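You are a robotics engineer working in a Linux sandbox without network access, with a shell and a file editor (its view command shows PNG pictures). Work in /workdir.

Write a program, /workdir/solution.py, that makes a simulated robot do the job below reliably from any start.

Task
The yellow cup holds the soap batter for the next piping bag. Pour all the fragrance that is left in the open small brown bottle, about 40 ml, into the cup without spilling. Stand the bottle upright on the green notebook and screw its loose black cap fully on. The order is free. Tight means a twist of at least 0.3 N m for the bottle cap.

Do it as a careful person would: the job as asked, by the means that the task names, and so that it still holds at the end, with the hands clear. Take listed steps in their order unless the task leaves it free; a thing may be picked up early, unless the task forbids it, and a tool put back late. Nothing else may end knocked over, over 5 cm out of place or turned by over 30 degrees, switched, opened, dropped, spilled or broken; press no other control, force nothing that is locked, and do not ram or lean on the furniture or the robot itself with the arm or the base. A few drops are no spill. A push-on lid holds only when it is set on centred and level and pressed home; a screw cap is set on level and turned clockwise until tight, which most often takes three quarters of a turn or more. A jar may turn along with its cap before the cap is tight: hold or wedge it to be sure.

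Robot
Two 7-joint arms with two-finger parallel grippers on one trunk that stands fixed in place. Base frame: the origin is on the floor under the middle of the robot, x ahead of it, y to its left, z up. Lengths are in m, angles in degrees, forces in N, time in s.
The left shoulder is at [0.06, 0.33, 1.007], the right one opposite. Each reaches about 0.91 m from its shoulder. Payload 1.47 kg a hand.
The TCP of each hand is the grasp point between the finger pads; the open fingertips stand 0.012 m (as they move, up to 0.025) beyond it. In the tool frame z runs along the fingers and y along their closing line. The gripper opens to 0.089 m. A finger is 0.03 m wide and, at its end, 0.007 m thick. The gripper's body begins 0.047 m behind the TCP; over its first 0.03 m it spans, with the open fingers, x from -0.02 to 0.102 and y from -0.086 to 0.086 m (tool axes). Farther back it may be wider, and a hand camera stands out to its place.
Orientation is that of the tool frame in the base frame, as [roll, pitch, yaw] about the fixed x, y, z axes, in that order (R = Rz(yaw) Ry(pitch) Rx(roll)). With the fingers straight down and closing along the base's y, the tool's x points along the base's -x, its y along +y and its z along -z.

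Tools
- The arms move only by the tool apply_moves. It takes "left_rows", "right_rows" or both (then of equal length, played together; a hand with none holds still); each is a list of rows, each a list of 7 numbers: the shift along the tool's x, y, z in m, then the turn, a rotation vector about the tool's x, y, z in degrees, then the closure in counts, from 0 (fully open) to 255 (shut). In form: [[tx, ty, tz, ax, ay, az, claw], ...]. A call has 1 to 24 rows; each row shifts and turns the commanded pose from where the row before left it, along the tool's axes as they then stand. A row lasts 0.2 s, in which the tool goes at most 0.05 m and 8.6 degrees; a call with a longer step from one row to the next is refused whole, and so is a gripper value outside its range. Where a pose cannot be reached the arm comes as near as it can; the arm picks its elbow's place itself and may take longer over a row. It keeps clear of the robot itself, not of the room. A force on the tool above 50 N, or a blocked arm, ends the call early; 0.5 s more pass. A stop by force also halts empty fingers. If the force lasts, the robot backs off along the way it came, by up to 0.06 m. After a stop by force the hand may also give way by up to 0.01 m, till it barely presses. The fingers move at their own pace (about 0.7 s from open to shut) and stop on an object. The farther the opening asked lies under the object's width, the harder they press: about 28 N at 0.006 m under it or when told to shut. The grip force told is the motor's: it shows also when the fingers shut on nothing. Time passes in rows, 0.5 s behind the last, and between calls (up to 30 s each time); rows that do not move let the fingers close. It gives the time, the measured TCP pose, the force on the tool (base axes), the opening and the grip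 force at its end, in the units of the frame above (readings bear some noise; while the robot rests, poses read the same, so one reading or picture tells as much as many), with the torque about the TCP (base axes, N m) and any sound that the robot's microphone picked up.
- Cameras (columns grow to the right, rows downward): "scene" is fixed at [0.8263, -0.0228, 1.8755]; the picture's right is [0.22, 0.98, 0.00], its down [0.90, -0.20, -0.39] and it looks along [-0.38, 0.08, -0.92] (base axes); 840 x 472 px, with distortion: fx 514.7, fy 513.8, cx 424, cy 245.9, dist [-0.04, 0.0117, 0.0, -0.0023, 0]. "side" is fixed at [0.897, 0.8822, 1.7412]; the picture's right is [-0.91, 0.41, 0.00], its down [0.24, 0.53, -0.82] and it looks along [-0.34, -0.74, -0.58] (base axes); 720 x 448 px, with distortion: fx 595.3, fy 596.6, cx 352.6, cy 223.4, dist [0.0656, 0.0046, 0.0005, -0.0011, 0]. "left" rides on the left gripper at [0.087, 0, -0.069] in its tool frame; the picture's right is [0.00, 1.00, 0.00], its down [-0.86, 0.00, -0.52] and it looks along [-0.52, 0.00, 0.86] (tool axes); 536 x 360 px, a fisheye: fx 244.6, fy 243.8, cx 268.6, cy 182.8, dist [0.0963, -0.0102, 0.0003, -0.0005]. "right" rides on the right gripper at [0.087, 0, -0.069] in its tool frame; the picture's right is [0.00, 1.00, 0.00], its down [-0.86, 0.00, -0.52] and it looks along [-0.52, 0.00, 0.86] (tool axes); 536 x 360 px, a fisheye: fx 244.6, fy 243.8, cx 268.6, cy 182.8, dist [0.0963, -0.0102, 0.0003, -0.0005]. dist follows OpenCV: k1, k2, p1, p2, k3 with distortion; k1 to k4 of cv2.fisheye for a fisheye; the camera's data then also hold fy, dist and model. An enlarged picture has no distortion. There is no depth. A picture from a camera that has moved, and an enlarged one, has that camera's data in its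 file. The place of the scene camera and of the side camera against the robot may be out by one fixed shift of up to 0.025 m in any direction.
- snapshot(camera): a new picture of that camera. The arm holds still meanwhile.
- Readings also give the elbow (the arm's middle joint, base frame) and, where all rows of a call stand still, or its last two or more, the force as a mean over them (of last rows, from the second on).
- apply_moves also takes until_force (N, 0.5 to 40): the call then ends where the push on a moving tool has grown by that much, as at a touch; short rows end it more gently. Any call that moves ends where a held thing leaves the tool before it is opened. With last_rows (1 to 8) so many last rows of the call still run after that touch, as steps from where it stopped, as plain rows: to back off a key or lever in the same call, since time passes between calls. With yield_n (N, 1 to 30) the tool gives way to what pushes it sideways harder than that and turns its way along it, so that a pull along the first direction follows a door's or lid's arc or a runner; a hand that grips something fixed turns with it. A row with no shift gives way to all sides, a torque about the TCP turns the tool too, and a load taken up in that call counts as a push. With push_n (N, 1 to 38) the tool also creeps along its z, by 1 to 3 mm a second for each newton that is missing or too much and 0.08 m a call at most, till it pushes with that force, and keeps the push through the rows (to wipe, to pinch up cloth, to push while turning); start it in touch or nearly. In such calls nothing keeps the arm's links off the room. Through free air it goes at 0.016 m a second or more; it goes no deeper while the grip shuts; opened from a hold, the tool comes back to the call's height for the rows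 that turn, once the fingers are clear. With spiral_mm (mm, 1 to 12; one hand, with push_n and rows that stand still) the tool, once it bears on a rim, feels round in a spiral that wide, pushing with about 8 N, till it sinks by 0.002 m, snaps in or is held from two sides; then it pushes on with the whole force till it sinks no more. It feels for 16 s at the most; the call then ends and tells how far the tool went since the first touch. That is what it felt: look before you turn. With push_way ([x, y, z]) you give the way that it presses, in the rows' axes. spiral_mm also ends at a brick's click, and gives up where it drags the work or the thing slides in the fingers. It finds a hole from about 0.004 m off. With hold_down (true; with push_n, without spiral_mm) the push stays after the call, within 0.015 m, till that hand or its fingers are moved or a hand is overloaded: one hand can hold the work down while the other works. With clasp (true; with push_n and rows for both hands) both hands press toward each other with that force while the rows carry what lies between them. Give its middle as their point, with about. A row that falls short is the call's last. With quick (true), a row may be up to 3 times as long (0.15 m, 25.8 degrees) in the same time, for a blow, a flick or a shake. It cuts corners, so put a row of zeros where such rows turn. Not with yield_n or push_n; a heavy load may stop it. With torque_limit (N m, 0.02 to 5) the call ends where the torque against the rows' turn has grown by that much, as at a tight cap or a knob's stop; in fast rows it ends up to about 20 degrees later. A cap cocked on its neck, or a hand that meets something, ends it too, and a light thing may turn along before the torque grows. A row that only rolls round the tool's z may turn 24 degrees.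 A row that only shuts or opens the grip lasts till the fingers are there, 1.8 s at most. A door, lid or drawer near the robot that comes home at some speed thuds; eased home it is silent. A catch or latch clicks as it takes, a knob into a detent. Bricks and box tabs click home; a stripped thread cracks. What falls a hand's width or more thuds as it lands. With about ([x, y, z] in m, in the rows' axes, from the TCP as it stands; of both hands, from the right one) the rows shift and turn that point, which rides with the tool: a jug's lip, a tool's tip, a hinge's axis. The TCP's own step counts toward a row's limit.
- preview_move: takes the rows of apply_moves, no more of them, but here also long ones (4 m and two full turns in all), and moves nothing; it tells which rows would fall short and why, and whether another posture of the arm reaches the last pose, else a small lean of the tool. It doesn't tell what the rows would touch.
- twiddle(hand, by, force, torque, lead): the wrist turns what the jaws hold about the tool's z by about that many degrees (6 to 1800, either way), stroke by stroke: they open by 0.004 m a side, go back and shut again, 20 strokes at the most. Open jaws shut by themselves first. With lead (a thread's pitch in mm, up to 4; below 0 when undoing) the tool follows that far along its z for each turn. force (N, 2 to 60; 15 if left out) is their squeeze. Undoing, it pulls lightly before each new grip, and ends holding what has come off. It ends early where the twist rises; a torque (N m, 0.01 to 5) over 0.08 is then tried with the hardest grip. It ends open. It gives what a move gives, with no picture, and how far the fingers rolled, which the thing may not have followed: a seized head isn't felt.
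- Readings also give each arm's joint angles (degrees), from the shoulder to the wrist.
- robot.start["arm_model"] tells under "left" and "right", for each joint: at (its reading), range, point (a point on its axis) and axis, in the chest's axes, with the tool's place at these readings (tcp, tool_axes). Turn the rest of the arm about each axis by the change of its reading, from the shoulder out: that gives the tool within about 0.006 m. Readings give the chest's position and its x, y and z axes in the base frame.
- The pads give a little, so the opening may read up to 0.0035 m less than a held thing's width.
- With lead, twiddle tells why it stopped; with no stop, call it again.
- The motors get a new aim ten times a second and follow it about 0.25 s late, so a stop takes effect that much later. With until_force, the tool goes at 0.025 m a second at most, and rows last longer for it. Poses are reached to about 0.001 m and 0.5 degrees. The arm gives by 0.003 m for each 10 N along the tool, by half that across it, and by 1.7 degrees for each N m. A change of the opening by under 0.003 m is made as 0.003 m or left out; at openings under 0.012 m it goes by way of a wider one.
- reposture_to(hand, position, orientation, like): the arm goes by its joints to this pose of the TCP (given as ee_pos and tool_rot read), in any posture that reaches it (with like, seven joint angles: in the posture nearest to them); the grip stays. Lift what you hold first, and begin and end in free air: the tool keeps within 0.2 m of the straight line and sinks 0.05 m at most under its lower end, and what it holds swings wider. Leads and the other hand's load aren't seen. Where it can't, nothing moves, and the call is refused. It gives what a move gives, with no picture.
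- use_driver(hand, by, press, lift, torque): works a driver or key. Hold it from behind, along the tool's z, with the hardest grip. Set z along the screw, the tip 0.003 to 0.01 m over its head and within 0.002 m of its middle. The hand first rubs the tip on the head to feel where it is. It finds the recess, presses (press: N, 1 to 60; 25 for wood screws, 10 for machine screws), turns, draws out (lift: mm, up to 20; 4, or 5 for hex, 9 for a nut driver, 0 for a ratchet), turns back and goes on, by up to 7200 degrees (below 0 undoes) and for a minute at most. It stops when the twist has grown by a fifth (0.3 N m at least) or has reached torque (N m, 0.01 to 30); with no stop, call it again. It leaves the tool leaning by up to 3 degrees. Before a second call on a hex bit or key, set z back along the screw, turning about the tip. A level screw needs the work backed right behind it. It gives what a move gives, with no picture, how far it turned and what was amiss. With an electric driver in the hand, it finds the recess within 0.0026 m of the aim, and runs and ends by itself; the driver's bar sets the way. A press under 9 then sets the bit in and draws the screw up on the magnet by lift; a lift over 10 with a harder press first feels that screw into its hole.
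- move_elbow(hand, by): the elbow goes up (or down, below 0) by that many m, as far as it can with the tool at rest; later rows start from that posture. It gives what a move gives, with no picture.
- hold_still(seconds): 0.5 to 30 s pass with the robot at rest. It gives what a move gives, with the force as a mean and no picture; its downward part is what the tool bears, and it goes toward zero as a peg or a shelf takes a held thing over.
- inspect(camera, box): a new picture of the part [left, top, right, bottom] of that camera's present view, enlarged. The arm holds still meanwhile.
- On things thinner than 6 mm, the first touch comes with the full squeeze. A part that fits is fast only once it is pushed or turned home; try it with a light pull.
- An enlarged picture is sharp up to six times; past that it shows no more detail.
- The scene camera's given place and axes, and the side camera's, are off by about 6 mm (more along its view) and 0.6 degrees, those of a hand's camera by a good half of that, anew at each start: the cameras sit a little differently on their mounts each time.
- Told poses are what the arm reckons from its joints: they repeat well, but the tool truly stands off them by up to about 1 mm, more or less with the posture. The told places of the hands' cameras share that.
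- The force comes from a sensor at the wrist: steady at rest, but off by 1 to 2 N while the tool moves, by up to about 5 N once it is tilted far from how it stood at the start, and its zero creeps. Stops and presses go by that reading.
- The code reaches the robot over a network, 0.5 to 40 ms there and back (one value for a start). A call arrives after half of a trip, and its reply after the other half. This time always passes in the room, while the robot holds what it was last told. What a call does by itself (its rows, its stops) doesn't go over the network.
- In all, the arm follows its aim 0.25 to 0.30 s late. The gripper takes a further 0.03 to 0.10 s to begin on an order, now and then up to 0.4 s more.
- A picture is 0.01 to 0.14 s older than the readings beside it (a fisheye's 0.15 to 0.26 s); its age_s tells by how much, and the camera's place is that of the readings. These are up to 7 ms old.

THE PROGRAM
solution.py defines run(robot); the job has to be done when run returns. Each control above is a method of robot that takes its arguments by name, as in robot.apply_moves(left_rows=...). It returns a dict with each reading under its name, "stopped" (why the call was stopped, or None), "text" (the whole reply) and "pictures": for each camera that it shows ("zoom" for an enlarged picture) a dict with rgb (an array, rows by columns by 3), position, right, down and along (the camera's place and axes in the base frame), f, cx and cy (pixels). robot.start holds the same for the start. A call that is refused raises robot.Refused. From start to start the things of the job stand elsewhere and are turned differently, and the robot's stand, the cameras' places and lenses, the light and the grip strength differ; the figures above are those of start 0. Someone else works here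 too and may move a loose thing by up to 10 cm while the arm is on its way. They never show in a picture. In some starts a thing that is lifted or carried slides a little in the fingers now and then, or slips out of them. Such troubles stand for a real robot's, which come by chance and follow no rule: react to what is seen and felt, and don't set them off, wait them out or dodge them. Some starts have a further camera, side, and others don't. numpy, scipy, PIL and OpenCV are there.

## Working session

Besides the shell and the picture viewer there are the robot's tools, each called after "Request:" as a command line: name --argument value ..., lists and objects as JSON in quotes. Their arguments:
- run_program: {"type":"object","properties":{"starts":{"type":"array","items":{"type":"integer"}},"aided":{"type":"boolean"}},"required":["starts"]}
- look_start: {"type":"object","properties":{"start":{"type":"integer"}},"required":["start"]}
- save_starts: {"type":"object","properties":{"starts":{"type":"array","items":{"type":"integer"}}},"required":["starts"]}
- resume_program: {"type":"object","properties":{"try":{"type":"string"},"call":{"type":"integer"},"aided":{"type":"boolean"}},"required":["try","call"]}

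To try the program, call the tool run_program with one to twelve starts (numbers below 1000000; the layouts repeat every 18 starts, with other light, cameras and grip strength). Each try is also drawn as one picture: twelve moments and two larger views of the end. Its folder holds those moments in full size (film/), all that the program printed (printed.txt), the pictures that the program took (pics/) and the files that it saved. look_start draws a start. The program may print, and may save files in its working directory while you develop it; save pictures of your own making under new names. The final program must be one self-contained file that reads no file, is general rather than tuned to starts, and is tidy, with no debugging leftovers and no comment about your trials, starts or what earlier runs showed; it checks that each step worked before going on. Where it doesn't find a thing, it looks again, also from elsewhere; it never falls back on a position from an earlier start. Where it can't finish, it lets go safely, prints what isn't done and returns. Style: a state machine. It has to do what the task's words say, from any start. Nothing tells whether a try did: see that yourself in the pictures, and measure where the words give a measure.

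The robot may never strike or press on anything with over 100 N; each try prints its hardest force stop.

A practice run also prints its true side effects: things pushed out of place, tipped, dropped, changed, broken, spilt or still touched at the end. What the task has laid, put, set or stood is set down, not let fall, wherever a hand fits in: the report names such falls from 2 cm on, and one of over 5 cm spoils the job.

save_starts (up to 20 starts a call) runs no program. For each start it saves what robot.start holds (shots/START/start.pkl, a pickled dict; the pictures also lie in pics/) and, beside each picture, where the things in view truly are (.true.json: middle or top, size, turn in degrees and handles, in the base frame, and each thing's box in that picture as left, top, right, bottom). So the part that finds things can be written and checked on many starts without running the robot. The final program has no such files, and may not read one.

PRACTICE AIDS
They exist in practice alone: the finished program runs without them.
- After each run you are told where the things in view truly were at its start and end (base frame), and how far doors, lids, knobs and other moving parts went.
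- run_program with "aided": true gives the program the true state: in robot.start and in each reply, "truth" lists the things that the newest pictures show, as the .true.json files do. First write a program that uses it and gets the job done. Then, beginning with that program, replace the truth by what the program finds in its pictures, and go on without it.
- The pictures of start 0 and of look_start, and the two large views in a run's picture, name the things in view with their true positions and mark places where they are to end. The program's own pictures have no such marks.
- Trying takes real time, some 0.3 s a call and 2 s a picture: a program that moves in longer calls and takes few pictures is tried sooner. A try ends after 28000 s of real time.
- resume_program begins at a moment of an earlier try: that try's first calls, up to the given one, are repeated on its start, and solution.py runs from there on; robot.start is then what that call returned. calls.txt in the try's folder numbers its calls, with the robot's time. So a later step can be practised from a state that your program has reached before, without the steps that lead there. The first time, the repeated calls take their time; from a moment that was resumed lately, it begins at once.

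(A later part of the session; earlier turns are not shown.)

```bash
cd /workdir && cat src/b_vision.py
```

```text
# ------------------------------------------------------------------------------------------------ vision

def fingertip(width):
    """How far the fingertips stand beyond the TCP at this opening."""
    return np.sqrt(0.055 ** 2 - (width / 2 - 0.009) ** 2) - 0.030


def white_of(rgb):
    """The colour of the counter: that of the bright part of a picture, less its highlights."""
    some = rgb[::4, ::4].reshape(-1, 3)
    grey = some.mean(axis=1)
    low, high = np.percentile(grey, [72, 92])
    return np.maximum(np.median(some[(grey >= low) & (grey <= high)], axis=0), 1)


class View:
    """A picture with its camera; shift is the known error of the camera's told place."""

    def __init__(self, camera, picture, shift, white=None):
        self.camera, self.shift = camera, shift
        self.rgb = np.asarray(picture["rgb"], np.float32)
        self.eye = np.asarray(picture["position"], float) + shift
        self.axes = unit(np.array([picture["right"], picture["down"], picture["along"]], float))
        self.focal = np.array([picture["f"], picture.get("fy", picture["f"])])
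        self.middle = np.array([picture["cx"], picture["cy"]])
        self.fisheye = picture.get("model") == "fisheye"
        self.dist = np.zeros(5) if picture.get("dist") is None else np.asarray(picture["dist"], float)
        self.hidden = np.zeros(self.rgb.shape[:2], np.uint8)
        if self.fisheye:
            rows, columns = np.indices(self.hidden.shape)
            self.hidden[np.hypot(columns - self.middle[0], rows - self.middle[1]) > 1.18 * self.focal[0]] = 1
        # Colours as shares of the counter's white, which takes out brightness and colour cast.
        self.white = white_of(self.rgb) if white is None else white
        self.colour = cv2.GaussianBlur(self.rgb, (0, 0), 0.8) / self.white
        # Dark things show against what is bright, and also against what is green or blue.
        coolness = np.maximum(self.colour[..., 1:].max(axis=2) - self.colour[..., 0] - 0.02, 0)
        self.brightness = self.colour.max(axis=2) + np.minimum(2.5 * coolness, 0.4)
        self.unyellow = 0.7 + self.colour @ np.float32([-0.5, -0.5, 1])

    def project(self, points):
        local = (points - self.eye) @ self.axes.T
        if self.fisheye:
            angle = np.arctan2(np.linalg.norm(local[..., :2], axis=-1, keepdims=True), local[..., 2:])
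            flat = unit(local[..., :2]) * angle * np.polyval([*self.dist[3::-1], 1], angle ** 2)
        else:
            k1, k2, p1, p2, k3 = self.dist
            flat = np.clip(local[..., :2] / np.maximum(local[..., 2:], 1e-6), -1.5, 1.5)
            square = (flat ** 2).sum(axis=-1, keepdims=True)
            flat = (flat * np.polyval([k3, k2, k1, 1], square) + square * [p2, p1]
                    + 2 * flat * (flat @ [p2, p1])[..., None])
        return self.middle + self.focal * flat

    def onto_level(self, pixels, height):
        """Where the rays through these pixels meet a level plane."""
        undistort = cv2.fisheye.undistortPoints if self.fisheye else cv2.undistortPoints
        flat = undistort(((pixels - self.middle) / self.focal).reshape(-1, 1, 2), np.eye(3), self.dist)
        rays = np.c_[flat.reshape(-1, 2), np.ones(len(flat))] @ self.axes
        return self.eye + rays * (height - self.eye[2]) / np.minimum(rays[:, 2:], -1e-3)

    def along_sight(self, point, height):
        """The point at this height that is seen in the same direction as the given one."""
        return self.eye + (point - self.eye) * (height - self.eye[2]) / min(point[2] - self.eye[2], -1e-3)

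    def sample(self, image, pixels, outside=0.0):
        grid = pixels.astype(np.float32)
        return cv2.remap(image, grid[..., 0], grid[..., 1], cv2.INTER_LINEAR, borderValue=(outside,) * 4)

    def colour_at(self, points):
        return self.sample(self.colour, self.project(points).reshape(1, -1, 2)).reshape(points.shape)

    def box_round(self, point, times):
        """The part of the picture, so many times smaller than the whole, that has the point in its middle."""
        size = np.array(self.hidden.shape[::-1])
        corner = np.clip(self.project(point) - size / times / 2, 0, size - size / times)
        return np.r_[corner, corner + size / times].astype(int).tolist()

    def shows(self, points):
        if len(points) == 0:
            return np.zeros(0, bool)
        return self.sample(self.hidden, self.project(points)[None], outside=1)[0] == 0

    def hide_gripper(self, pose, width):
        """Mark what a gripper's fingers and palm cover in this picture."""
        tip, inner = fingertip(width), width / 2 - 0.0012
        boxes = [((-0.0175, 0.0175), (inner, inner + 0.014), (tip - 0.045, tip + 0.002)),
                 ((-0.021, 0.021), (inner + 0.004, inner + 0.036), (-0.06, tip - 0.038)),
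                 ((-0.021, 0.021), (0.03, inner + 0.05), (-0.08, tip - 0.055)),
                 ((-0.03, 0.026), (0.0, 0.056), (-0.075, -0.045))]
        for box in boxes:
            corners = np.array(np.meshgrid(*[np.linspace(*span, 4) for span in box])).reshape(3, -1).T
            for side in (1, -1):
                pixels = self.project(pose.place + corners * [1, side, 1] @ pose.axes.T)
                cv2.fillConvexPoly(self.hidden, cv2.convexHull(np.round(pixels).astype(np.int32)), 1)

    def hide_balls(self, balls):
        """Mark what these balls (rows of middle and radius) cover in this picture."""
        for ball, pixel in zip(balls, self.project(balls[:, :3])):
            depth = (ball[:3] - self.eye) @ self.axes[2]
            if depth > ball[3]:
                cv2.circle(self.hidden, np.round(pixel).astype(int).tolist(), int(ball[3] * self.focal[0] / depth), 1, -1)

    def edges(self, image, points, normals, reach):
        """Search along the normals of an outline for steps from low (inside) to high.

        Returns the steps' offsets in pixels, their weights (0 where there is none) and pixels per m.
        """
        pixels = self.project(points)
        way = (self.project(points + 1e-4 * normals) - pixels) / 1e-4
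        offsets = np.arange(-np.ceil(reach) - 1.5, np.ceil(reach) + 2, 0.5)
        line = pixels[:, None] + unit(way)[:, None] * offsets[:, None]
        values = self.sample(image, line)
        rise = (values[:, 4:] - values[:, :-4]) / (np.abs(values[:, :-4]) + 0.25)
        rise[self.sample(self.hidden, line[:, 2:-2], outside=1) > 0] = 0
        offsets, rows = offsets[2:-2], np.arange(len(points))
        near = np.argmax(rise[:, 1:-1] * np.exp(-0.3 * (offsets[1:-1] / reach) ** 2), axis=1) + 1
        slope = values[:, 4:] - values[:, :-4]
        for _ in range(2):
            near = np.clip(near + (slope[rows, near + 1] > slope[rows, near]), 1, len(offsets) - 2)
        before, peak, after = (slope[rows, near + i] for i in (-1, 0, 1))
        found = offsets[near] + 0.25 * (after - before) / np.maximum(2 * peak - before - after, 1e-6)
        weights = np.clip((rise[rows, near] - 0.06) / 0.12, 0, 1) * (peak >= np.maximum(before, after))
        return np.where(weights > 0, found, 0), weights, np.linalg.norm(way, axis=1)


def settle(equations, offsets, weights, prior, tolerance):
    """Robust least squares: the change that explains the offsets (pixels), each row of prior a (row, aim)."""
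    change, trust = np.zeros(equations.shape[1]), weights
    for _ in range(4):
        rows = np.vstack([equations * trust[:, None], prior[0]])
        change = np.linalg.lstsq(rows, np.r_[offsets * trust, prior[1]], rcond=None)[0]
        trust = weights / (1 + ((offsets - equations @ change) / tolerance) ** 2)
    return change


# Silhouette edges of one finger: start, end and outward side, in tool axes from the pad's tip.
FINGER_EDGES = np.array([[[0.012, 0, -0.0012], [-0.012, 0, -0.0012], [0, -1, 1]],
                         [[-0.0155, 0, -0.004], [-0.0155, 0, -0.034], [-1, -1, 0]],
                         [[0.015, 0.002, -0.0023], [0.015, 0.006, -0.0023], [1, 0, 1]],
                         [[0.015, 0.0067, -0.002], [0.015, 0.0067, -0.012], [1, 1, 0]],
                         [[0.015, 0.0076, -0.018], [0.015, 0.0076, -0.033], [1, 1, 0]]])


def mount_error(picture, pose, width):
    """Shift of a hand camera (tool axes) that puts the open fingers where it shows them, and the match."""
    edges = np.vstack([(FINGER_EDGES + np.outer([1, 1, 0], [0, width / 2, fingertip(width)])) * [1, side, 1]
                       for side in (1, -1)]) @ pose.axes.T
    start, end, outward = np.repeat(edges, 10, axis=0).transpose(1, 0, 2)
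    points = pose.place + start + (end - start) * np.tile(np.linspace(0, 1, 10), len(edges))[:, None]
    view, results = View(None, picture, 0.0), []
    told = view.eye
    for shift in np.vstack([np.zeros(3), 0.005 * np.eye(3), -0.005 * np.eye(3)]):
        for reach in (12, 8, 5, 3, 2):
            view.eye = told + pose.axes @ shift
            normals = unit(np.cross(end - start, points - view.eye))
            normals *= np.sign((normals * outward).sum(axis=1, keepdims=True))
            offsets, weights, scale = view.edges(view.brightness, points, normals, reach)
            shift = shift + settle(-normals @ pose.axes * scale[:, None], offsets, weights,
                                   (100 * np.eye(3), -100 * shift), reach / 3)
        results.append((shift, np.mean(weights / (1 + offsets ** 2))))
    return max(results, key=lambda result: result[1])


Find = namedtuple("Find", "foot axis match seen")


class Round:
    """A round thing, given by its profile: (radius, height) from the foot's rim to the top's.

    Below the height clear_from it mirrors the counter, so its outline counts only above that.
    """

    def __init__(self, name, tint, profile, clear_from):
        self.name, self.tint, self.clear_from = name, tint, clear_from
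        self.profile = np.array(profile, float)
        self.radius, self.height = self.profile.max(axis=0)
        along = unit(np.diff(np.vstack([[0, 0], self.profile, [0, self.height]]), axis=0))
        self.faces = np.c_[along[:, 1], -along[:, 0]]

    def outline(self, foot, axis, eye):
        """Points of the silhouette seen from eye, their outward normals and the length each stands for."""
        level = (eye - foot) @ axis
        toward = eye - foot - level * axis
        distance = max(np.linalg.norm(toward), 1e-6)
        angles, ones = np.radians(np.arange(2.5, 360, 5)), np.ones(72)
        found = []    # rows of: angle, radius, height, normal (out, up), extent (round, out, up)
        for (radius, height), below, above in zip(self.profile, self.faces, self.faces[1:]):
            if above[1] > below[1]:
                ray = np.c_[radius - distance * np.cos(angles), ones * (height - level)]
                first, second = ray @ below, ray @ above
                normal = unit(np.outer(np.abs(second), below) + np.outer(np.abs(first), above))
                rows = np.c_[angles, np.outer(ones, [radius, height]), normal, np.outer(ones, [radius / 11.5, 0, 0])]
                found.append(rows[first * second < 0])
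        for start, end, face in zip(self.profile, self.profile[1:], self.faces[1:]):
            count = int(np.ceil(np.linalg.norm(end - start) / 0.002))
            spots = start + np.outer((np.arange(count) + 0.5) / count, end - start)
            cosine = (spots[:, 0] + face[1] / face[0] * (spots[:, 1] - level)) / distance
            for side in (1, -1):
                rows = np.c_[side * np.arccos(np.clip(cosine, -1, 1)), spots,
                             np.tile([*face, 0, *(end - start) / count], (count, 1))]
                found.append(rows[np.abs(cosine) < 1])
        table = np.vstack(found)
        out = np.c_[np.cos(table[:, 0]), np.sin(table[:, 0]), np.zeros(len(table))]
        points, normals, extents = (out * table[:, [i]] + UP * table[:, [i + 1]] for i in (1, 3, 6))
        rays = unit(points - [distance, 0, level])
        lengths = np.linalg.norm(np.cross(extents + np.cross(UP, out) * table[:, [5]], rays), axis=1)
        probes = (points + 0.0006 * normals)[:, None] + rays[:, None] * np.linspace(-0.12, 0.12, 49)[:, None]
        bound = np.interp(probes[..., 2], self.profile[:, 1], self.profile[:, 0], left=-1, right=-1)
        keep = (np.hypot(probes[..., 0], probes[..., 1]) > bound).all(axis=1) & (points[:, 2] >= self.clear_from)
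        frame = np.array([unit(toward), np.cross(axis, unit(toward)), axis])
        return foot + points[keep] @ frame, normals[keep] @ frame, lengths[keep]

    def contrast(self, view):
        """The view as an image that is low on this thing and high round it."""
        return view.unyellow if self.tint == "yellow" else view.brightness

    def fit(self, views, foot, axis, freedom, slack):
        """Move the outline onto the edges in the views, from a place that is right to within slack.

        Each row of freedom is a shift and a turn that the thing may have made, by its likely size.
        """
        total = np.zeros(len(freedom))
        for share in (1, 0.7, 0.4, 0.2, 0, 0):
            pivot, parts, whole = foot + axis * self.height / 2, [], 0.0
            for view in views:
                points, normals, lengths = self.outline(foot, axis, view.eye)
                shown, whole = view.shows(points), whole + lengths.sum()
                if shown.any():
                    points, normals, lengths = points[shown], normals[shown], lengths[shown]
                    reach = np.clip(share * slack * view.focal[0] / np.linalg.norm(pivot - view.eye), 2, 25)
                    offsets, weights, scale = view.edges(self.contrast(view), points, normals, reach)
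                    motion = np.c_[normals, np.cross(points - pivot, normals)] @ freedom.T
                    parts.append(np.c_[offsets, weights, lengths, scale, motion * scale[:, None]])
            if not parts:
                return Find(foot, axis, 0.0, 0.0)
            table = np.vstack(parts)
            offsets, weights, lengths, scale = table[:, :4].T
            change = settle(table[:, 4:], offsets, weights * np.sqrt(lengths / 0.002),
                            (np.eye(len(total)), -total), max(0.8, reach / 3))
            total, motion = total + change, change @ freedom
            axis = turn(np.degrees(motion[3:])) @ axis
            foot = pivot + motion[:3] - axis * self.height / 2
        match = np.average(weights * (np.abs(offsets) < np.maximum(1.3, 0.0008 * scale)), weights=lengths)
        return Find(foot, axis, float(match), float(lengths.sum() / whole))

    def covers(self, view, foot, places, floor, margin):
        """Which of the places at the height floor this thing, standing at foot, covers in the view."""
        ends = view.onto_level(view.project(np.array([foot, foot + self.height * UP])), floor)
        return from_segment(places, *ends) < self.radius + margin

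    def in_sight(self, view, foot):
        return view.shows(self.outline(foot, UP, view.eye)[0]).all()

    def has_tint(self, view, find):
        """Whether the picture has this thing's colour just inside the outline of a find."""
        points, normals, lengths = self.outline(find.foot, find.axis, view.eye)
        shown = view.shows(points) & view.shows(points - 0.005 * normals)
        if self is CAPPED:
            shown &= (points - find.foot) @ find.axis < BODY[-1][1]
        if not shown.any():
            return False
        colours = view.colour_at(points - 0.005 * normals)[shown]
        if self.tint == "yellow":
            return np.average(is_yellow(colours), weights=lengths[shown]) > 0.35
        colour = np.median(colours, axis=0)
        return is_dark(colour) and (self.tint == "brown") == (colour[0] > 1.1 * colour[1:].mean())

    def near(self, view, foot, slack=0.012):
        """The thing standing within slack of foot, or None."""
        freedom = np.eye(3, 6) * [[0.03], [0.03], [0.01 * self.height]]
        find = self.fit([view], foot, UP, freedom, slack)
        for angle in range(0, 360, 60):
            if 0.15 < find.match < 0.8:
                other = self.fit([view], foot + 0.8 * slack * heading(angle), UP, freedom, slack / 2)
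                find = max(find, other, key=lambda find: find.match * np.sqrt(find.seen))
        enough = 0.3 if self.tint == "yellow" else 0.45    # little else is yellow, but much is dark
        good = find.match > 0.55 and find.seen > enough and apart(find.foot, foot) < 3 * slack
        return find._replace(foot=np.r_[find.foot[:2], foot[2]]) if good and self.has_tint(view, find) else None

    def in_grip(self, views, pose, foot, axis):
        """The thing between the pads of the tool at pose, at foot or slid a little from there; or None."""
        across, closing, along = pose.axes.T
        freedom = np.array([[*0.012 * across, 0, 0, 0], [*0.012 * along, 0, 0, 0], [*0.001 * closing, 0, 0, 0],
                            [0, 0, 0, *0.03 * closing]])
        farthest = 0.013 + self.height / 4
        slides = [axis * up + np.cross(closing, axis) * side
                  for up in (0, -0.006, 0.006, -0.012, -0.018, -0.024) for side in (0, 0.007, -0.007) if -up < farthest]
        finds = []
        for slide in slides:
            find = self.fit(views, foot + slide, axis, freedom, 0.005)
            if find.match > 0.6 and find.seen > 0.2 and np.linalg.norm(find.foot - foot) < farthest:
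                if find.match > 0.85 and not slide.any():
                    return find
                finds.append(find)
        return max(finds, key=lambda find: find.match * np.sqrt(find.seen), default=None)

    def search(self, view, floor, possible):
        """The best find of the thing standing at the height floor, at a possible place, or None."""
        mask = (view.unyellow < 0.57 if self.tint == "yellow" else is_dark(view.colour)) & (view.hidden == 0)
        mask = cv2.morphologyEx(mask.astype(np.uint8), cv2.MORPH_CLOSE, np.ones((3, 3), np.uint8))
        finds = []
        for contour in cv2.findContours(mask, cv2.RETR_EXTERNAL, cv2.CHAIN_APPROX_NONE)[0]:
            moments = cv2.moments(contour)
            if moments["m00"] < 20:
                continue
            blob = cv2.drawContours(np.zeros_like(mask), [contour], 0, 1, cv2.FILLED)
            depth = cv2.distanceTransform(blob, cv2.DIST_L2, 5)
            pixels = np.array([[moments["m10"] / moments["m00"], moments["m01"] / moments["m00"]],
                               cv2.minMaxLoc(depth)[3]])
            for middle in view.onto_level(pixels, floor + self.height / 2):
                size = depth.max() * np.linalg.norm(middle - view.eye) / view.focal[0]
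                if possible(middle) and 0.45 < size / self.radius < 1.8:
                    finds.append(self.near(view, np.r_[middle[:2], floor], 0.015))
        finds = [find for find in finds if find and possible(find.foot)]
        return max(finds, key=lambda find: find.match * find.seen, default=None)


class HeldCap(Round):
    """The cap seen from nearly level: its top then shines, so the near rim of the top is an edge as well."""

    def outline(self, foot, axis, eye):
        side = unit(np.cross(axis, eye - foot))
        angles = np.radians(np.arange(-60, 61, 5))[:, None]
        out = np.cross(side, axis) * np.cos(angles) + side * np.sin(angles)
        points = foot + self.height * axis + self.profile[-1, 0] * out
        rim = points, unit(np.cross(np.cross(axis, out), points - eye)), np.full(len(points), self.radius / 11.5)
        return tuple(map(np.concatenate, zip(super().outline(foot, axis, eye), rim)))


class LooseCap(Round):
    """The cap as it may lie after a fall. Its axis points from its opening to its top."""

    ATTITUDES = [(0, 0)] + [(90, yaw) for yaw in range(0, 180, 30)] + [(35, yaw) for yaw in range(0, 360, 60)]

    def contrast(self, view):
        return np.maximum(view.brightness, 0.3)    # its inside is darker still than its rim

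    def middle_height(self, axis):
        return self.radius * np.hypot(*axis[:2]) + self.height / 2 * abs(axis[2])

    def middle(self, find):
        return find.foot + self.middle_height(find.axis) * UP

    def spots(self, view, floor):
        """Places with a dark patch of the cap's size and a bright ring round it, the clearest first."""
        points = np.stack(np.meshgrid(*[np.arange(*span, 0.003) for span in WORK], floor + 0.014), axis=-1)[:, :, 0]
        pixels = view.project(points)
        dark = is_dark(view.sample(view.colour, pixels)) & (view.sample(view.hidden, pixels, outside=1) == 0)
        radii = 0.003 * np.hypot(*np.mgrid[-10:11, -10:11])
        patch, ring = (cv2.filter2D(dark.astype(np.float32), -1, shape / shape.sum())
                       for shape in (radii < 0.008, np.abs(radii - 0.025) < 0.003))
        score = ndimage.gaussian_filter(patch * (1 - ring), 1)
        peaks = (score == ndimage.maximum_filter(score, 11)) & (score > 0.45)
        return points[peaks][np.argsort(-score[peaks])]

    def lying(self, views, middle, floors, likely):
        """The cap about that middle, in any attitude and on any of the floors; None if it is not there.

        The last view is measured; the others tell apart attitudes that look alike in it. Where it shows
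        neither face well, the axis gets the sense of likely. The find's foot is the floor under the middle.
        """
        *others, view = views
        best, most = None, 0.65
        for floor, (tilt, yaw) in product(floors, self.ATTITUDES):
            find = self.resting(view, middle, turn(tilt * heading(yaw)) @ UP, floor, swivel=0.5)
            matches = [self.resting(other, self.middle(find), find.axis, floor).match for other in others]
            askew = min(abs(lean(find.axis) - level) for level in (0, 90, 180))    # it must then lean on something
            score = np.mean([find.match, *matches]) - 0.08 * min(askew / 20, 1)
            if score > most and find.seen > 0.5 and is_dark(view.colour_at(self.middle(find))):
                best, most = find, score
        if best is None:
            return None
        facing = best.axis @ unit(view.eye - self.middle(best))
        axis = np.copysign(1, facing if abs(facing) > 0.25 else best.axis @ likely) * best.axis
        if abs(facing) > 0.25 and self.is_opening(view, self.middle(best) + axis * self.height / 2, axis):
            axis = -axis
        return best._replace(axis=np.sign(axis[2]) * UP if abs(axis[2]) > 0.95 else axis)

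    def resting(self, view, middle, axis, floor, swivel=0.01):
        """A fit on the floor, from about that middle, that may turn the axis by about swivel (rad)."""
        across = unit(np.cross(view.axes[:2], middle - view.eye))
        freedom = np.block([[0.02 * across, np.zeros((2, 3))], [np.zeros((3, 3)), swivel * np.eye(3)]])
        middle = view.along_sight(middle, floor + self.middle_height(axis))
        for slack in (0.008, 0.003):
            find = self.fit([view], middle - axis * self.height / 2, axis, freedom, slack)
            axis = find.axis
            middle = view.along_sight(find.foot + axis * self.height / 2, floor + self.middle_height(axis))
        return find._replace(foot=np.r_[middle[:2], floor])

    def is_opening(self, view, middle, axis):
        """Whether that face is darker within than along its rim."""
        within, rim = (view.colour_at(circle(middle, axis, radius)).mean(axis=1) for radius in (0.008, 0.0128))
        return np.percentile(within, 25) < 0.04 + 0.35 * np.median(rim)


def is_dark(colour):
    red, green, blue = np.moveaxis(colour, -1, 0)
    return (colour.max(axis=-1) < 0.55) & (blue - red < 0.08) & (green - red < 0.05) & (green - blue < 0.1)


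def is_yellow(colour):
    red, green, blue = np.moveaxis(colour, -1, 0)
    return (blue < 0.55 * green) & (green > 0.2) & (green > 0.68 * red) & (green < 1.05 * red)


def is_green(colour):
    red, green, blue = np.moveaxis(colour, -1, 0)
    return (green > 1.2 * red + 0.02) & (green > 1.15 * blue + 0.02)


BODY = [(0.0238, 0), (0.0238, 0.074), (0.0199, 0.083), (0.0107, 0.0948)]
BOTTLE = Round("bottle", "brown", BODY + [(0.0107, 0.111)], 0.05)
CAPPED = Round("bottle", "brown", BODY + [(0.0107, 0.0988), (0.0144, 0.099), (0.0144, 0.114)], 0.05)
CAP = LooseCap("cap", "black", [(0.0144, 0), (0.0144, 0.015)], -0.001)
HELD_CAP = HeldCap("cap", "black", [(0.0143, 0), (0.0143, 0.0146), (0.0134, 0.0156)], -0.001)
CUP = Round("cup", "yellow", [(0.033, 0), (0.0388, 0.118)], 0.03)
NOTEBOOK_SIZE, NOTEBOOK_HEIGHT = (0.155, 0.21), 0.013
Notebook = namedtuple("Notebook", "middle corners")


def shows_cup(view, foot):
    """Whether the view has the cup's wall or its batter, not the counter, all over where its opening should be."""
    ring = circle(foot + CUP.height * UP, UP, 0.8 * CUP.radius)
    shown = view.shows(ring)
    red, _, blue = view.colour_at(ring)[shown].T
    return shown.sum() > 8 and np.mean(blue < 0.8 * red) > 0.85


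def shows_cap_on(view, foot):
    """Whether the view has the cap's plain grey top, not brown glass and a hole, where the bottle ends."""
    disc = np.vstack([circle(foot + (CAPPED.height + 0.002) * UP, UP, radius) for radius in (0.003, 0.006, 0.009)])
    colours = view.colour_at(disc)
    red, green, _ = colours.T
    return np.mean(is_dark(colours) & (red < 1.15 * green + 0.01) & (green > 0.08)) > 0.8


def shows_drips(first, second, mouth):
    """Whether two views from one place differ, by more than their grain, in the air under the mouth."""
    change = np.abs(second.colour - first.colour).mean(axis=2)
    across = unit(np.cross(mouth - second.eye, UP))
    aside, down = np.mgrid[-0.014:0.014:40j, 0:0.06:120j][..., None]
    change = second.sample(cv2.GaussianBlur(change, (0, 0), 1), second.project(mouth + aside * across - down * UP))
    return change.max() > 0.05 + 4 * np.median(change)


def find_notebook(view, floor):
    """The green rectangle of the notebook's size, or None."""
    mask = (is_green(view.colour) & (view.hidden == 0)).astype(np.uint8)
    mask = cv2.morphologyEx(mask, cv2.MORPH_OPEN, np.ones((3, 3), np.uint8))
    for contour in cv2.findContours(mask, cv2.RETR_EXTERNAL, cv2.CHAIN_APPROX_NONE)[0]:
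        if len(contour) > 40:
            rim = view.onto_level(contour[:, 0].astype(float), floor + NOTEBOOK_HEIGHT)[:, :2].astype(np.float32)
            box = cv2.minAreaRect(rim)
            if np.allclose(sorted(box[1]), NOTEBOOK_SIZE, rtol=0.15):
                return Notebook(np.array([*box[0], floor + NOTEBOOK_HEIGHT]), cv2.boxPoints(box))
    return None
```

```bash
cd /workdir && cat src/c_arm.py src/d_bench.py
```

```text
# -------------------------------------------------------------------------------------------------- arms

SIDE_POSTURE = [25, 10, 12, 115, -88, 55, 115]     # fingers near level, wrist high above the hand
DOWN_POSTURE = [38, 20, -8, 80, 3, 80, 25]         # fingers down, camera away from the robot
HAND_BALLS = np.array([[0, 0, -0.247, 0.04], [0, 0, -0.19, 0.04], [0, 0, -0.14, 0.04],
                       [0, 0.025, -0.10, 0.032], [0, -0.025, -0.10, 0.032],
                       [0, 0.03, -0.068, 0.024], [0, -0.03, -0.068, 0.024],
                       [0.093, 0, -0.08, 0.022], [0.06, 0, -0.10, 0.015],
                       [-0.046, 0, -0.095, 0.019], [-0.046, 0, -0.115, 0.019]])
FINGER_BALLS = np.array([[0, 0.028, -0.08, 0.017], [0, 0.016, -0.052, 0.018], [0.007, 0.004, -0.03, 0.011],
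                         [-0.007, 0.004, -0.03, 0.011], [0.007, 0.003, -0.01, 0.01], [-0.007, 0.003, -0.01, 0.01]])
OPEN = 0.089
Load = namedtuple("Load", "thing foot axis")    # what a hand holds, in its tool frame


def hand_balls(pose, width):
    """Balls (rows of middle and radius) that together enclose a hand."""
    finger = FINGER_BALLS + [0, width / 2, fingertip(width), 0]
    balls = np.vstack([HAND_BALLS, finger, finger * [1, -1, 1, 1]])
    return np.c_[pose.place + balls[:, :3] @ pose.axes.T, balls[:, 3]]


def gap_between(balls, others):
    distances = np.linalg.norm(balls[:, None, :3] - others[:, :3], axis=2)
    return np.min(distances - balls[:, 3:] - others[:, 3])


class Link:
    """The robot, with its latest readings."""

    def __init__(self, robot):
        self.robot, self.readings = robot, robot.start

    def call(self, name, **arguments):
        try:
            reply = getattr(self.robot, name)(**arguments)
        except self.robot.Refused as refusal:
            raise Setback(f"{name} was refused: {refusal}") from refusal
        if "left_ee_pos" in reply:
            self.readings = reply
        return reply

    def picture(self, camera):
        return self.call("snapshot", camera=camera)["pictures"][camera]


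class Chain:
    """An arm's joints, to foresee which postures a way leads through."""

    def __init__(self, start, hand):
        model = start["arm_model"][hand]
        chest, chest_axes = np.array(start["chest position"]), np.array(start["chest axes"]).T
        self.rest = np.array(model["at"], float)
        self.limits = np.array(model["range"], float) + [14, -14]
        self.points = np.array(model["point"]) @ chest_axes.T + chest
        self.axes = unit(np.array(model["axis"]) @ chest_axes.T)
        self.tool = Pose(chest_axes @ model["tcp"] + chest, chest_axes @ np.array(model["tool_axes"]).T)
        self.cross = np.array([np.cross(np.eye(3), axis) for axis in self.axes])

    def forward(self, joints):
        """The tool's pose, and a point on each joint's axis with that axis."""
        angles = np.radians(joints - self.rest)[:, None, None]
        turns = np.eye(3) + np.sin(angles) * self.cross + (1 - np.cos(angles)) * (self.cross @ self.cross)
        rotation, shift, points, axes = np.eye(3), np.zeros(3), np.empty((7, 3)), np.empty((7, 3))
        for i in range(7):
            points[i], axes[i] = rotation @ self.points[i] + shift, rotation @ self.axes[i]
            rotation = rotation @ turns[i]
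            shift = points[i] - rotation @ self.points[i]
        return Pose(rotation @ self.tool.place + shift, rotation @ self.tool.axes), points, axes

    def solve(self, pose, joints, rounds=40):
        """The posture near joints that reaches pose well within the joints' ranges, or None."""
        joints = np.array(joints, float)
        for _ in range(rounds):
            now, points, axes = self.forward(joints)
            miss = np.r_[pose.place - now.place, 0.3 * now.axes @ np.radians(turn_between(now.axes, pose.axes))]
            if np.linalg.norm(miss) < 1e-3:
                return joints if np.all((joints > self.limits[:, 0]) & (joints < self.limits[:, 1])) else None
            jacobian = np.vstack([np.cross(axes, now.place - points).T, 0.3 * axes.T])
            change = np.degrees(jacobian.T @ np.linalg.solve(jacobian @ jacobian.T + 1e-4 * np.eye(6), miss))
            joints = joints + change * min(1, 20 / np.abs(change).max())
        return None

    def balls(self, joints, width):
        """Balls that together enclose arm and hand."""
        pose, points, axes = self.forward(joints)
        shoulder, elbow, wrist = points[[0, 3, 4]]
        links = [[*start + (end - start) * share, 0.06]
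                 for start, end in ((shoulder, elbow), (elbow, wrist)) for share in (0, 0.25, 0.5, 0.75)]
        links += [[*wrist + axes[5] * reach, 0.05] for reach in (-0.05, 0, 0.05)]
        return np.vstack([links, hand_balls(pose, width)])


class Arm:
    """One arm with its gripper and its camera."""

    def __init__(self, link, hand):
        self.link, self.hand, self.side = link, hand, 1 if hand == "left" else -1
        self.chain = Chain(link.readings, hand)
        self.aim, self.claw, self.load = self.pose, 0, None
        self.mount, self.mount_match = np.zeros(3), 0.0

    def reading(self, name):
        return np.array(self.link.readings[f"{self.hand}_{name}"], float)

    @property
    def pose(self):
        return Pose(self.reading("ee_pos"), Rotation.from_euler("xyz", self.reading("tool_rot"), degrees=True).as_matrix())

    @property
    def joints(self):
        return self.reading("joint angles")

    @property
    def width(self):
        return float(self.reading("gripper_width"))

    @property
    def yaw(self):
        return bearing(np.cross(UP, self.aim.axes[:, 1]))

    @property
    def pitch(self):
        return float(np.degrees(np.arctan2(-self.aim.axes[2, 2], self.aim.axes[2, 0])))

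    def reach(self, places):
        """Distance of the places from the shoulder, seen from above."""
        return np.linalg.norm(places[..., :2] - self.chain.points[0, :2], axis=-1)

    def outward(self, place):
        """Bearing of the place from the shoulder."""
        return bearing(place - self.chain.points[0])

    def swung(self, pose, angle):
        """The pose turned about the vertical through the shoulder."""
        shoulder, rotation = self.chain.points[0], turn(angle * UP)
        return Pose(shoulder + rotation @ (pose.place - shoulder), rotation @ pose.axes)

    def play(self, poses, step, step_turn, **options):
        """Lead the tool through the poses; returns why it was stopped, or None."""
        way = steps_along([self.aim, *poses], step, step_turn)
        for first in range(0, len(way), 24):
            rows, aim = [], self.aim
            for pose in way[first:first + 24]:
                shift, twist = aim.axes.T @ (pose.place - aim.place), turn_between(aim.axes, pose.axes)
                rows.append([*shift.tolist(), *twist.tolist(), self.claw])
                aim = pose
            stopped = self.link.call("apply_moves", **{self.hand + "_rows": rows}, **options)["stopped"]
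            self.aim = self.pose if stopped else aim
            if stopped:
                return stopped
        return None

    def move(self, *poses, step=0.03, step_turn=7):
        """Go through the poses and make sure of the arrival."""
        stopped = self.play(poses, step, step_turn)
        if stopped:
            raise Setback(stopped)
        self.check_arrival(poses[-1])

    def check_arrival(self, goal):
        pose = self.pose
        if np.linalg.norm(pose.place - goal.place) > 0.008 or np.linalg.norm(turn_between(pose.axes, goal.axes)) > 4:
            self.aim = pose
            raise Setback(f"the {self.hand} hand fell short of its pose")

    def move_exactly(self, goal, step=0.01):
        """Go to the pose, then take out what the readings show to be left over."""
        self.move(goal, step=step)
        self.rest()
        pose = self.pose
        if np.linalg.norm(pose.place - goal.place) > 0.0007 or np.linalg.norm(turn_between(pose.axes, goal.axes)) > 0.5:
            self.aim = pose
            self.move(goal)

    def swing(self, goal, joints):
        """Go by the joints, through free air, to the pose in that posture."""
        angles = Rotation.from_matrix(goal.axes).as_euler("xyz", degrees=True)
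        stopped = self.link.call("reposture_to", hand=self.hand, position=goal.place.tolist(),
                                 orientation=angles.tolist(), like=joints.tolist())["stopped"]
        self.aim = self.pose if stopped else goal
        if stopped:
            raise Setback(stopped)
        self.check_arrival(goal)

    def feel_down(self, depth):
        """Go down until something is touched, by depth at most; tells whether it was."""
        stopped = self.play([shifted(self.aim, -depth * UP)], 0.002, 7, until_force=3)
        if stopped and "left the tool" in stopped:
            raise Setback(stopped)
        return bool(stopped)

    def open(self, width):
        self.load = None
        self.set_claw(max(0, round((OPEN - width) / OPEN * 255)))

    def set_claw(self, claw):
        self.claw = claw
        if self.link.call("apply_moves", **{self.hand + "_rows": [[0, 0, 0, 0, 0, 0, claw]]})["stopped"]:
            self.aim = self.pose

    def pinch(self, thing):
        """Shut the fingers, and make sure that they have met the thing."""
        self.set_claw(255)
        if not self.spans(thing):
            raise Setback(f"the {self.hand} fingers shut to {self.width:.3f} m, not on the {thing.name}")

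    def grasp(self, thing, foot):
        """Take the thing that stands at foot between the fingers as the load."""
        self.pinch(thing)
        pose = self.pose
        self.load = Load(thing, pose.axes.T @ (foot - pose.place) * [1, 0, 1], pose.axes.T @ UP)

    def spans(self, thing):
        return -0.005 < self.width - 2 * thing.radius < 0.003

    def has_hold(self):
        return self.load is not None and self.spans(self.load.thing)

    def held(self):
        """Foot and axis of the load in the base frame."""
        pose = self.pose
        return pose.place + pose.axes @ self.load.foot, pose.axes @ self.load.axis

    def carrying(self, foot, yaw):
        """The pose in which the load stands upright at foot."""
        axes = tool_axes(yaw, np.degrees(np.arctan2(-self.load.axis[2], self.load.axis[0])))
        return Pose(foot - axes @ self.load.foot, axes)

    def rest(self, seconds=0.5):
        self.link.call("hold_still", seconds=seconds)

    def mean(self, name, count):
        """Mean of a reading over so many short rests."""
        values = []
        for _ in range(count):
            self.rest()
            values.append(self.reading(name))
        return np.mean(values, axis=0)

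    def look(self, picture=None):
        """The hand camera's view; its mount is checked against the fingers while they are open."""
        if picture is None:
            self.rest()
            picture = self.link.picture(self.hand)
        pose = self.pose
        if self.width > 0.07 and self.mount_match < 0.9:
            mount, match = mount_error(picture, pose, self.width)
            if match > max(self.mount_match, 0.5):
                self.mount, self.mount_match = mount, match
        view = View(self.hand, picture, pose.axes @ self.mount)
        view.hide_gripper(pose, self.width)
        return view


# ------------------------------------------------------------------------------------------- the counter

USUAL_COUNTER = 0.9    # height from which the counter's own is measured
CELL = 0.01
CELLS = np.stack(np.meshgrid(*[np.arange(*span, CELL) for span in WORK], indexing="ij"), axis=-1)
BESIDE_CUP = 0.105     # distance at which the bottle passes the cup


def within_work(place):
    return bool(np.all((place[:2] > CELLS[0, 0]) & (place[:2] < CELLS[-1, -1])))


def cell_of(place):
    index = np.round((np.asarray(place)[..., :2] - CELLS[0, 0]) / CELL).astype(int)
    return tuple(np.moveaxis(np.clip(index, 0, np.array(CELLS.shape[:2]) - 1), -1, 0))


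class Bench:
    """What is known of the counter and of the things on it."""

    def __init__(self):
        self.height = USUAL_COUNTER
        self.feet = {}    # by name, of the round things that stand on the counter
        self.notebook = self.edge = None
        self.charted = self.bare = np.zeros(CELLS.shape[:2], bool)

    def on_notebook(self, points, margin=0.0):
        """Which points lie over the notebook, grown by margin."""
        corners = self.notebook.corners
        sides = np.array([corners[1] - corners[0], corners[2] - corners[1]])
        along = np.abs((points[..., :2] - self.notebook.middle[:2]) @ unit(sides).T)
        return np.all(along < np.linalg.norm(sides, axis=1) / 2 + margin, axis=-1)

    def ground(self, points, margin=0.0):
        """Height of the counter, or of the notebook, under the points."""
        if self.notebook is None:
            return self.height
        return self.height + NOTEBOOK_HEIGHT * self.on_notebook(points, margin)

    def grounds(self, place):
        """The heights at which a thing may lie there: both, where it is near the notebook's edge."""
        return {float(self.ground(place, margin)) for margin in (-0.025, 0.025)}

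    def level(self, points):
        """At which points a thing would stand wholly on the notebook or wholly beside it."""
        return self.on_notebook(points, -0.03) | ~self.on_notebook(points, 0.035)

    def standing(self, place):
        return np.array([place[0], place[1], self.ground(place)])

    def chart(self, views):
        """Note where the counter is bare, each place by the first view that shows it."""
        self.charted, bare = np.zeros((2, *CELLS.shape[:2]), bool)
        points = np.dstack([CELLS, np.full(bare.shape, self.height)])
        for view in views:
            pixels = view.project(points)
            colour = view.sample(view.colour, pixels)
            white = (colour.min(axis=2) > 0.62) & (np.ptp(colour, axis=2) < 0.12)
            for thing in (BOTTLE, CUP, CAP):
                if thing.name in self.feet:
                    white |= thing.covers(view, self.feet[thing.name], CELLS, self.height, 0.02)
            fresh = (view.sample(view.hidden, pixels, outside=1) == 0) & ~self.charted
            bare[fresh], self.charted[fresh] = white[fresh], True
        patches, _ = ndimage.label(~bare)
        specks = np.bincount(patches.ravel())[patches] < 10
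        self.bare = ndimage.binary_opening(bare | specks, np.ones((3, 3)))
        # The front edge is where the bare places begin; what is white before it is the floor or the robot.
        self.edge = CELLS[np.argmax(self.bare.sum(axis=1) > 0.55 * self.charted.sum(axis=1) + 10), 0, 0]
        self.bare[CELLS[..., 0] < self.edge] = False

    def charted_round(self, foot):
        return self.charted[np.linalg.norm(CELLS - foot[:2], axis=2) < BESIDE_CUP + 0.04].mean() > 0.97

    def room(self):
        """For each cell, its distance from the counter's edge and from whatever is in a low bottle's way."""
        free = self.bare | self.on_notebook(CELLS, 0.02)
        room = CELL * (cv2.distanceTransform(free.astype(np.uint8), cv2.DIST_L2, 5) - 0.5)
        room = np.minimum(room, CELLS[..., 0] - self.edge - 0.025)
        for name, radius in (("cap", 0.02), ("bottle", 0.07), ("cup", BESIDE_CUP - 0.04)):
            if name in self.feet:
                room = np.minimum(room, np.linalg.norm(CELLS - self.feet[name][:2], axis=2) - radius)
        return room

    def clearance(self, balls, feet):
        """Least distance of the balls from the standing things at feet, and from what lies flat."""
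        middles, radii = balls[:, :3], balls[:, 3]
        tall, flat = 1.0, np.min(middles[:, 2] - radii - self.ground(middles, 0.02))
        for thing in (CAPPED, CUP, CAP):
            if thing.name in feet:
                offset = middles - feet[thing.name]
                outside = np.maximum([np.hypot(*offset[:, :2].T) - thing.radius, offset[:, 2] - thing.height], 0)
                gap = np.min(np.hypot(*outside) - radii)
                tall, flat = (tall, min(flat, gap)) if thing is CAP else (min(tall, gap), flat)
        return tall, flat


class Routes:
    """The shortest ways for a bottle carried low from one place, clear of things and of the edge."""

    def __init__(self, bench, start):
        self.start, self.room = start[:2], bench.room()
        cup = bench.feet["cup"]
        # The hand follows behind the bottle, so the bottle cannot pass on the far side of the cup.
        shade = from_segment(CELLS, cup, cup + 0.4 * heading(35)) < 0.04
        self.cost = 1 + 1500 * np.maximum(0.04 - self.room, 0) + 50 * shade + 3 * ~bench.level(CELLS)
        index = np.arange(self.cost.size).reshape(self.cost.shape)
        pairs = [(index[1:], index[:-1], 1), (index[:, 1:], index[:, :-1], 1),
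                 (index[1:, 1:], index[:-1, :-1], 2 ** 0.5), (index[1:, :-1], index[:-1, 1:], 2 ** 0.5)]
        first, second = (np.concatenate([pair[i].ravel() for pair in pairs]) for i in (0, 1))
        lengths = np.concatenate([np.full(pair[0].size, pair[2] * CELL) for pair in pairs])
        graph = coo_matrix((lengths * (self.cost.flat[first] + self.cost.flat[second]) / 2, (first, second)),
                           shape=(index.size, index.size))
        total, self.before = dijkstra(graph, False, index[cell_of(start)], return_predecessors=True)
        self.total = total.reshape(index.shape)

    def to(self, goal):
        """Points of the way to goal, about one cell apart."""
        trail = [np.ravel_multi_index(cell_of(goal), self.total.shape)]
        while self.before[trail[-1]] >= 0:
            trail.append(self.before[trail[-1]])
        points = np.vstack([self.start, CELLS.reshape(-1, 2)[trail[-2:0:-1]], goal[:2]])
        for _ in range(4):
            points[1:-1] = (points[:-2] + 2 * points[1:-1] + points[2:]) / 4
        return points
```

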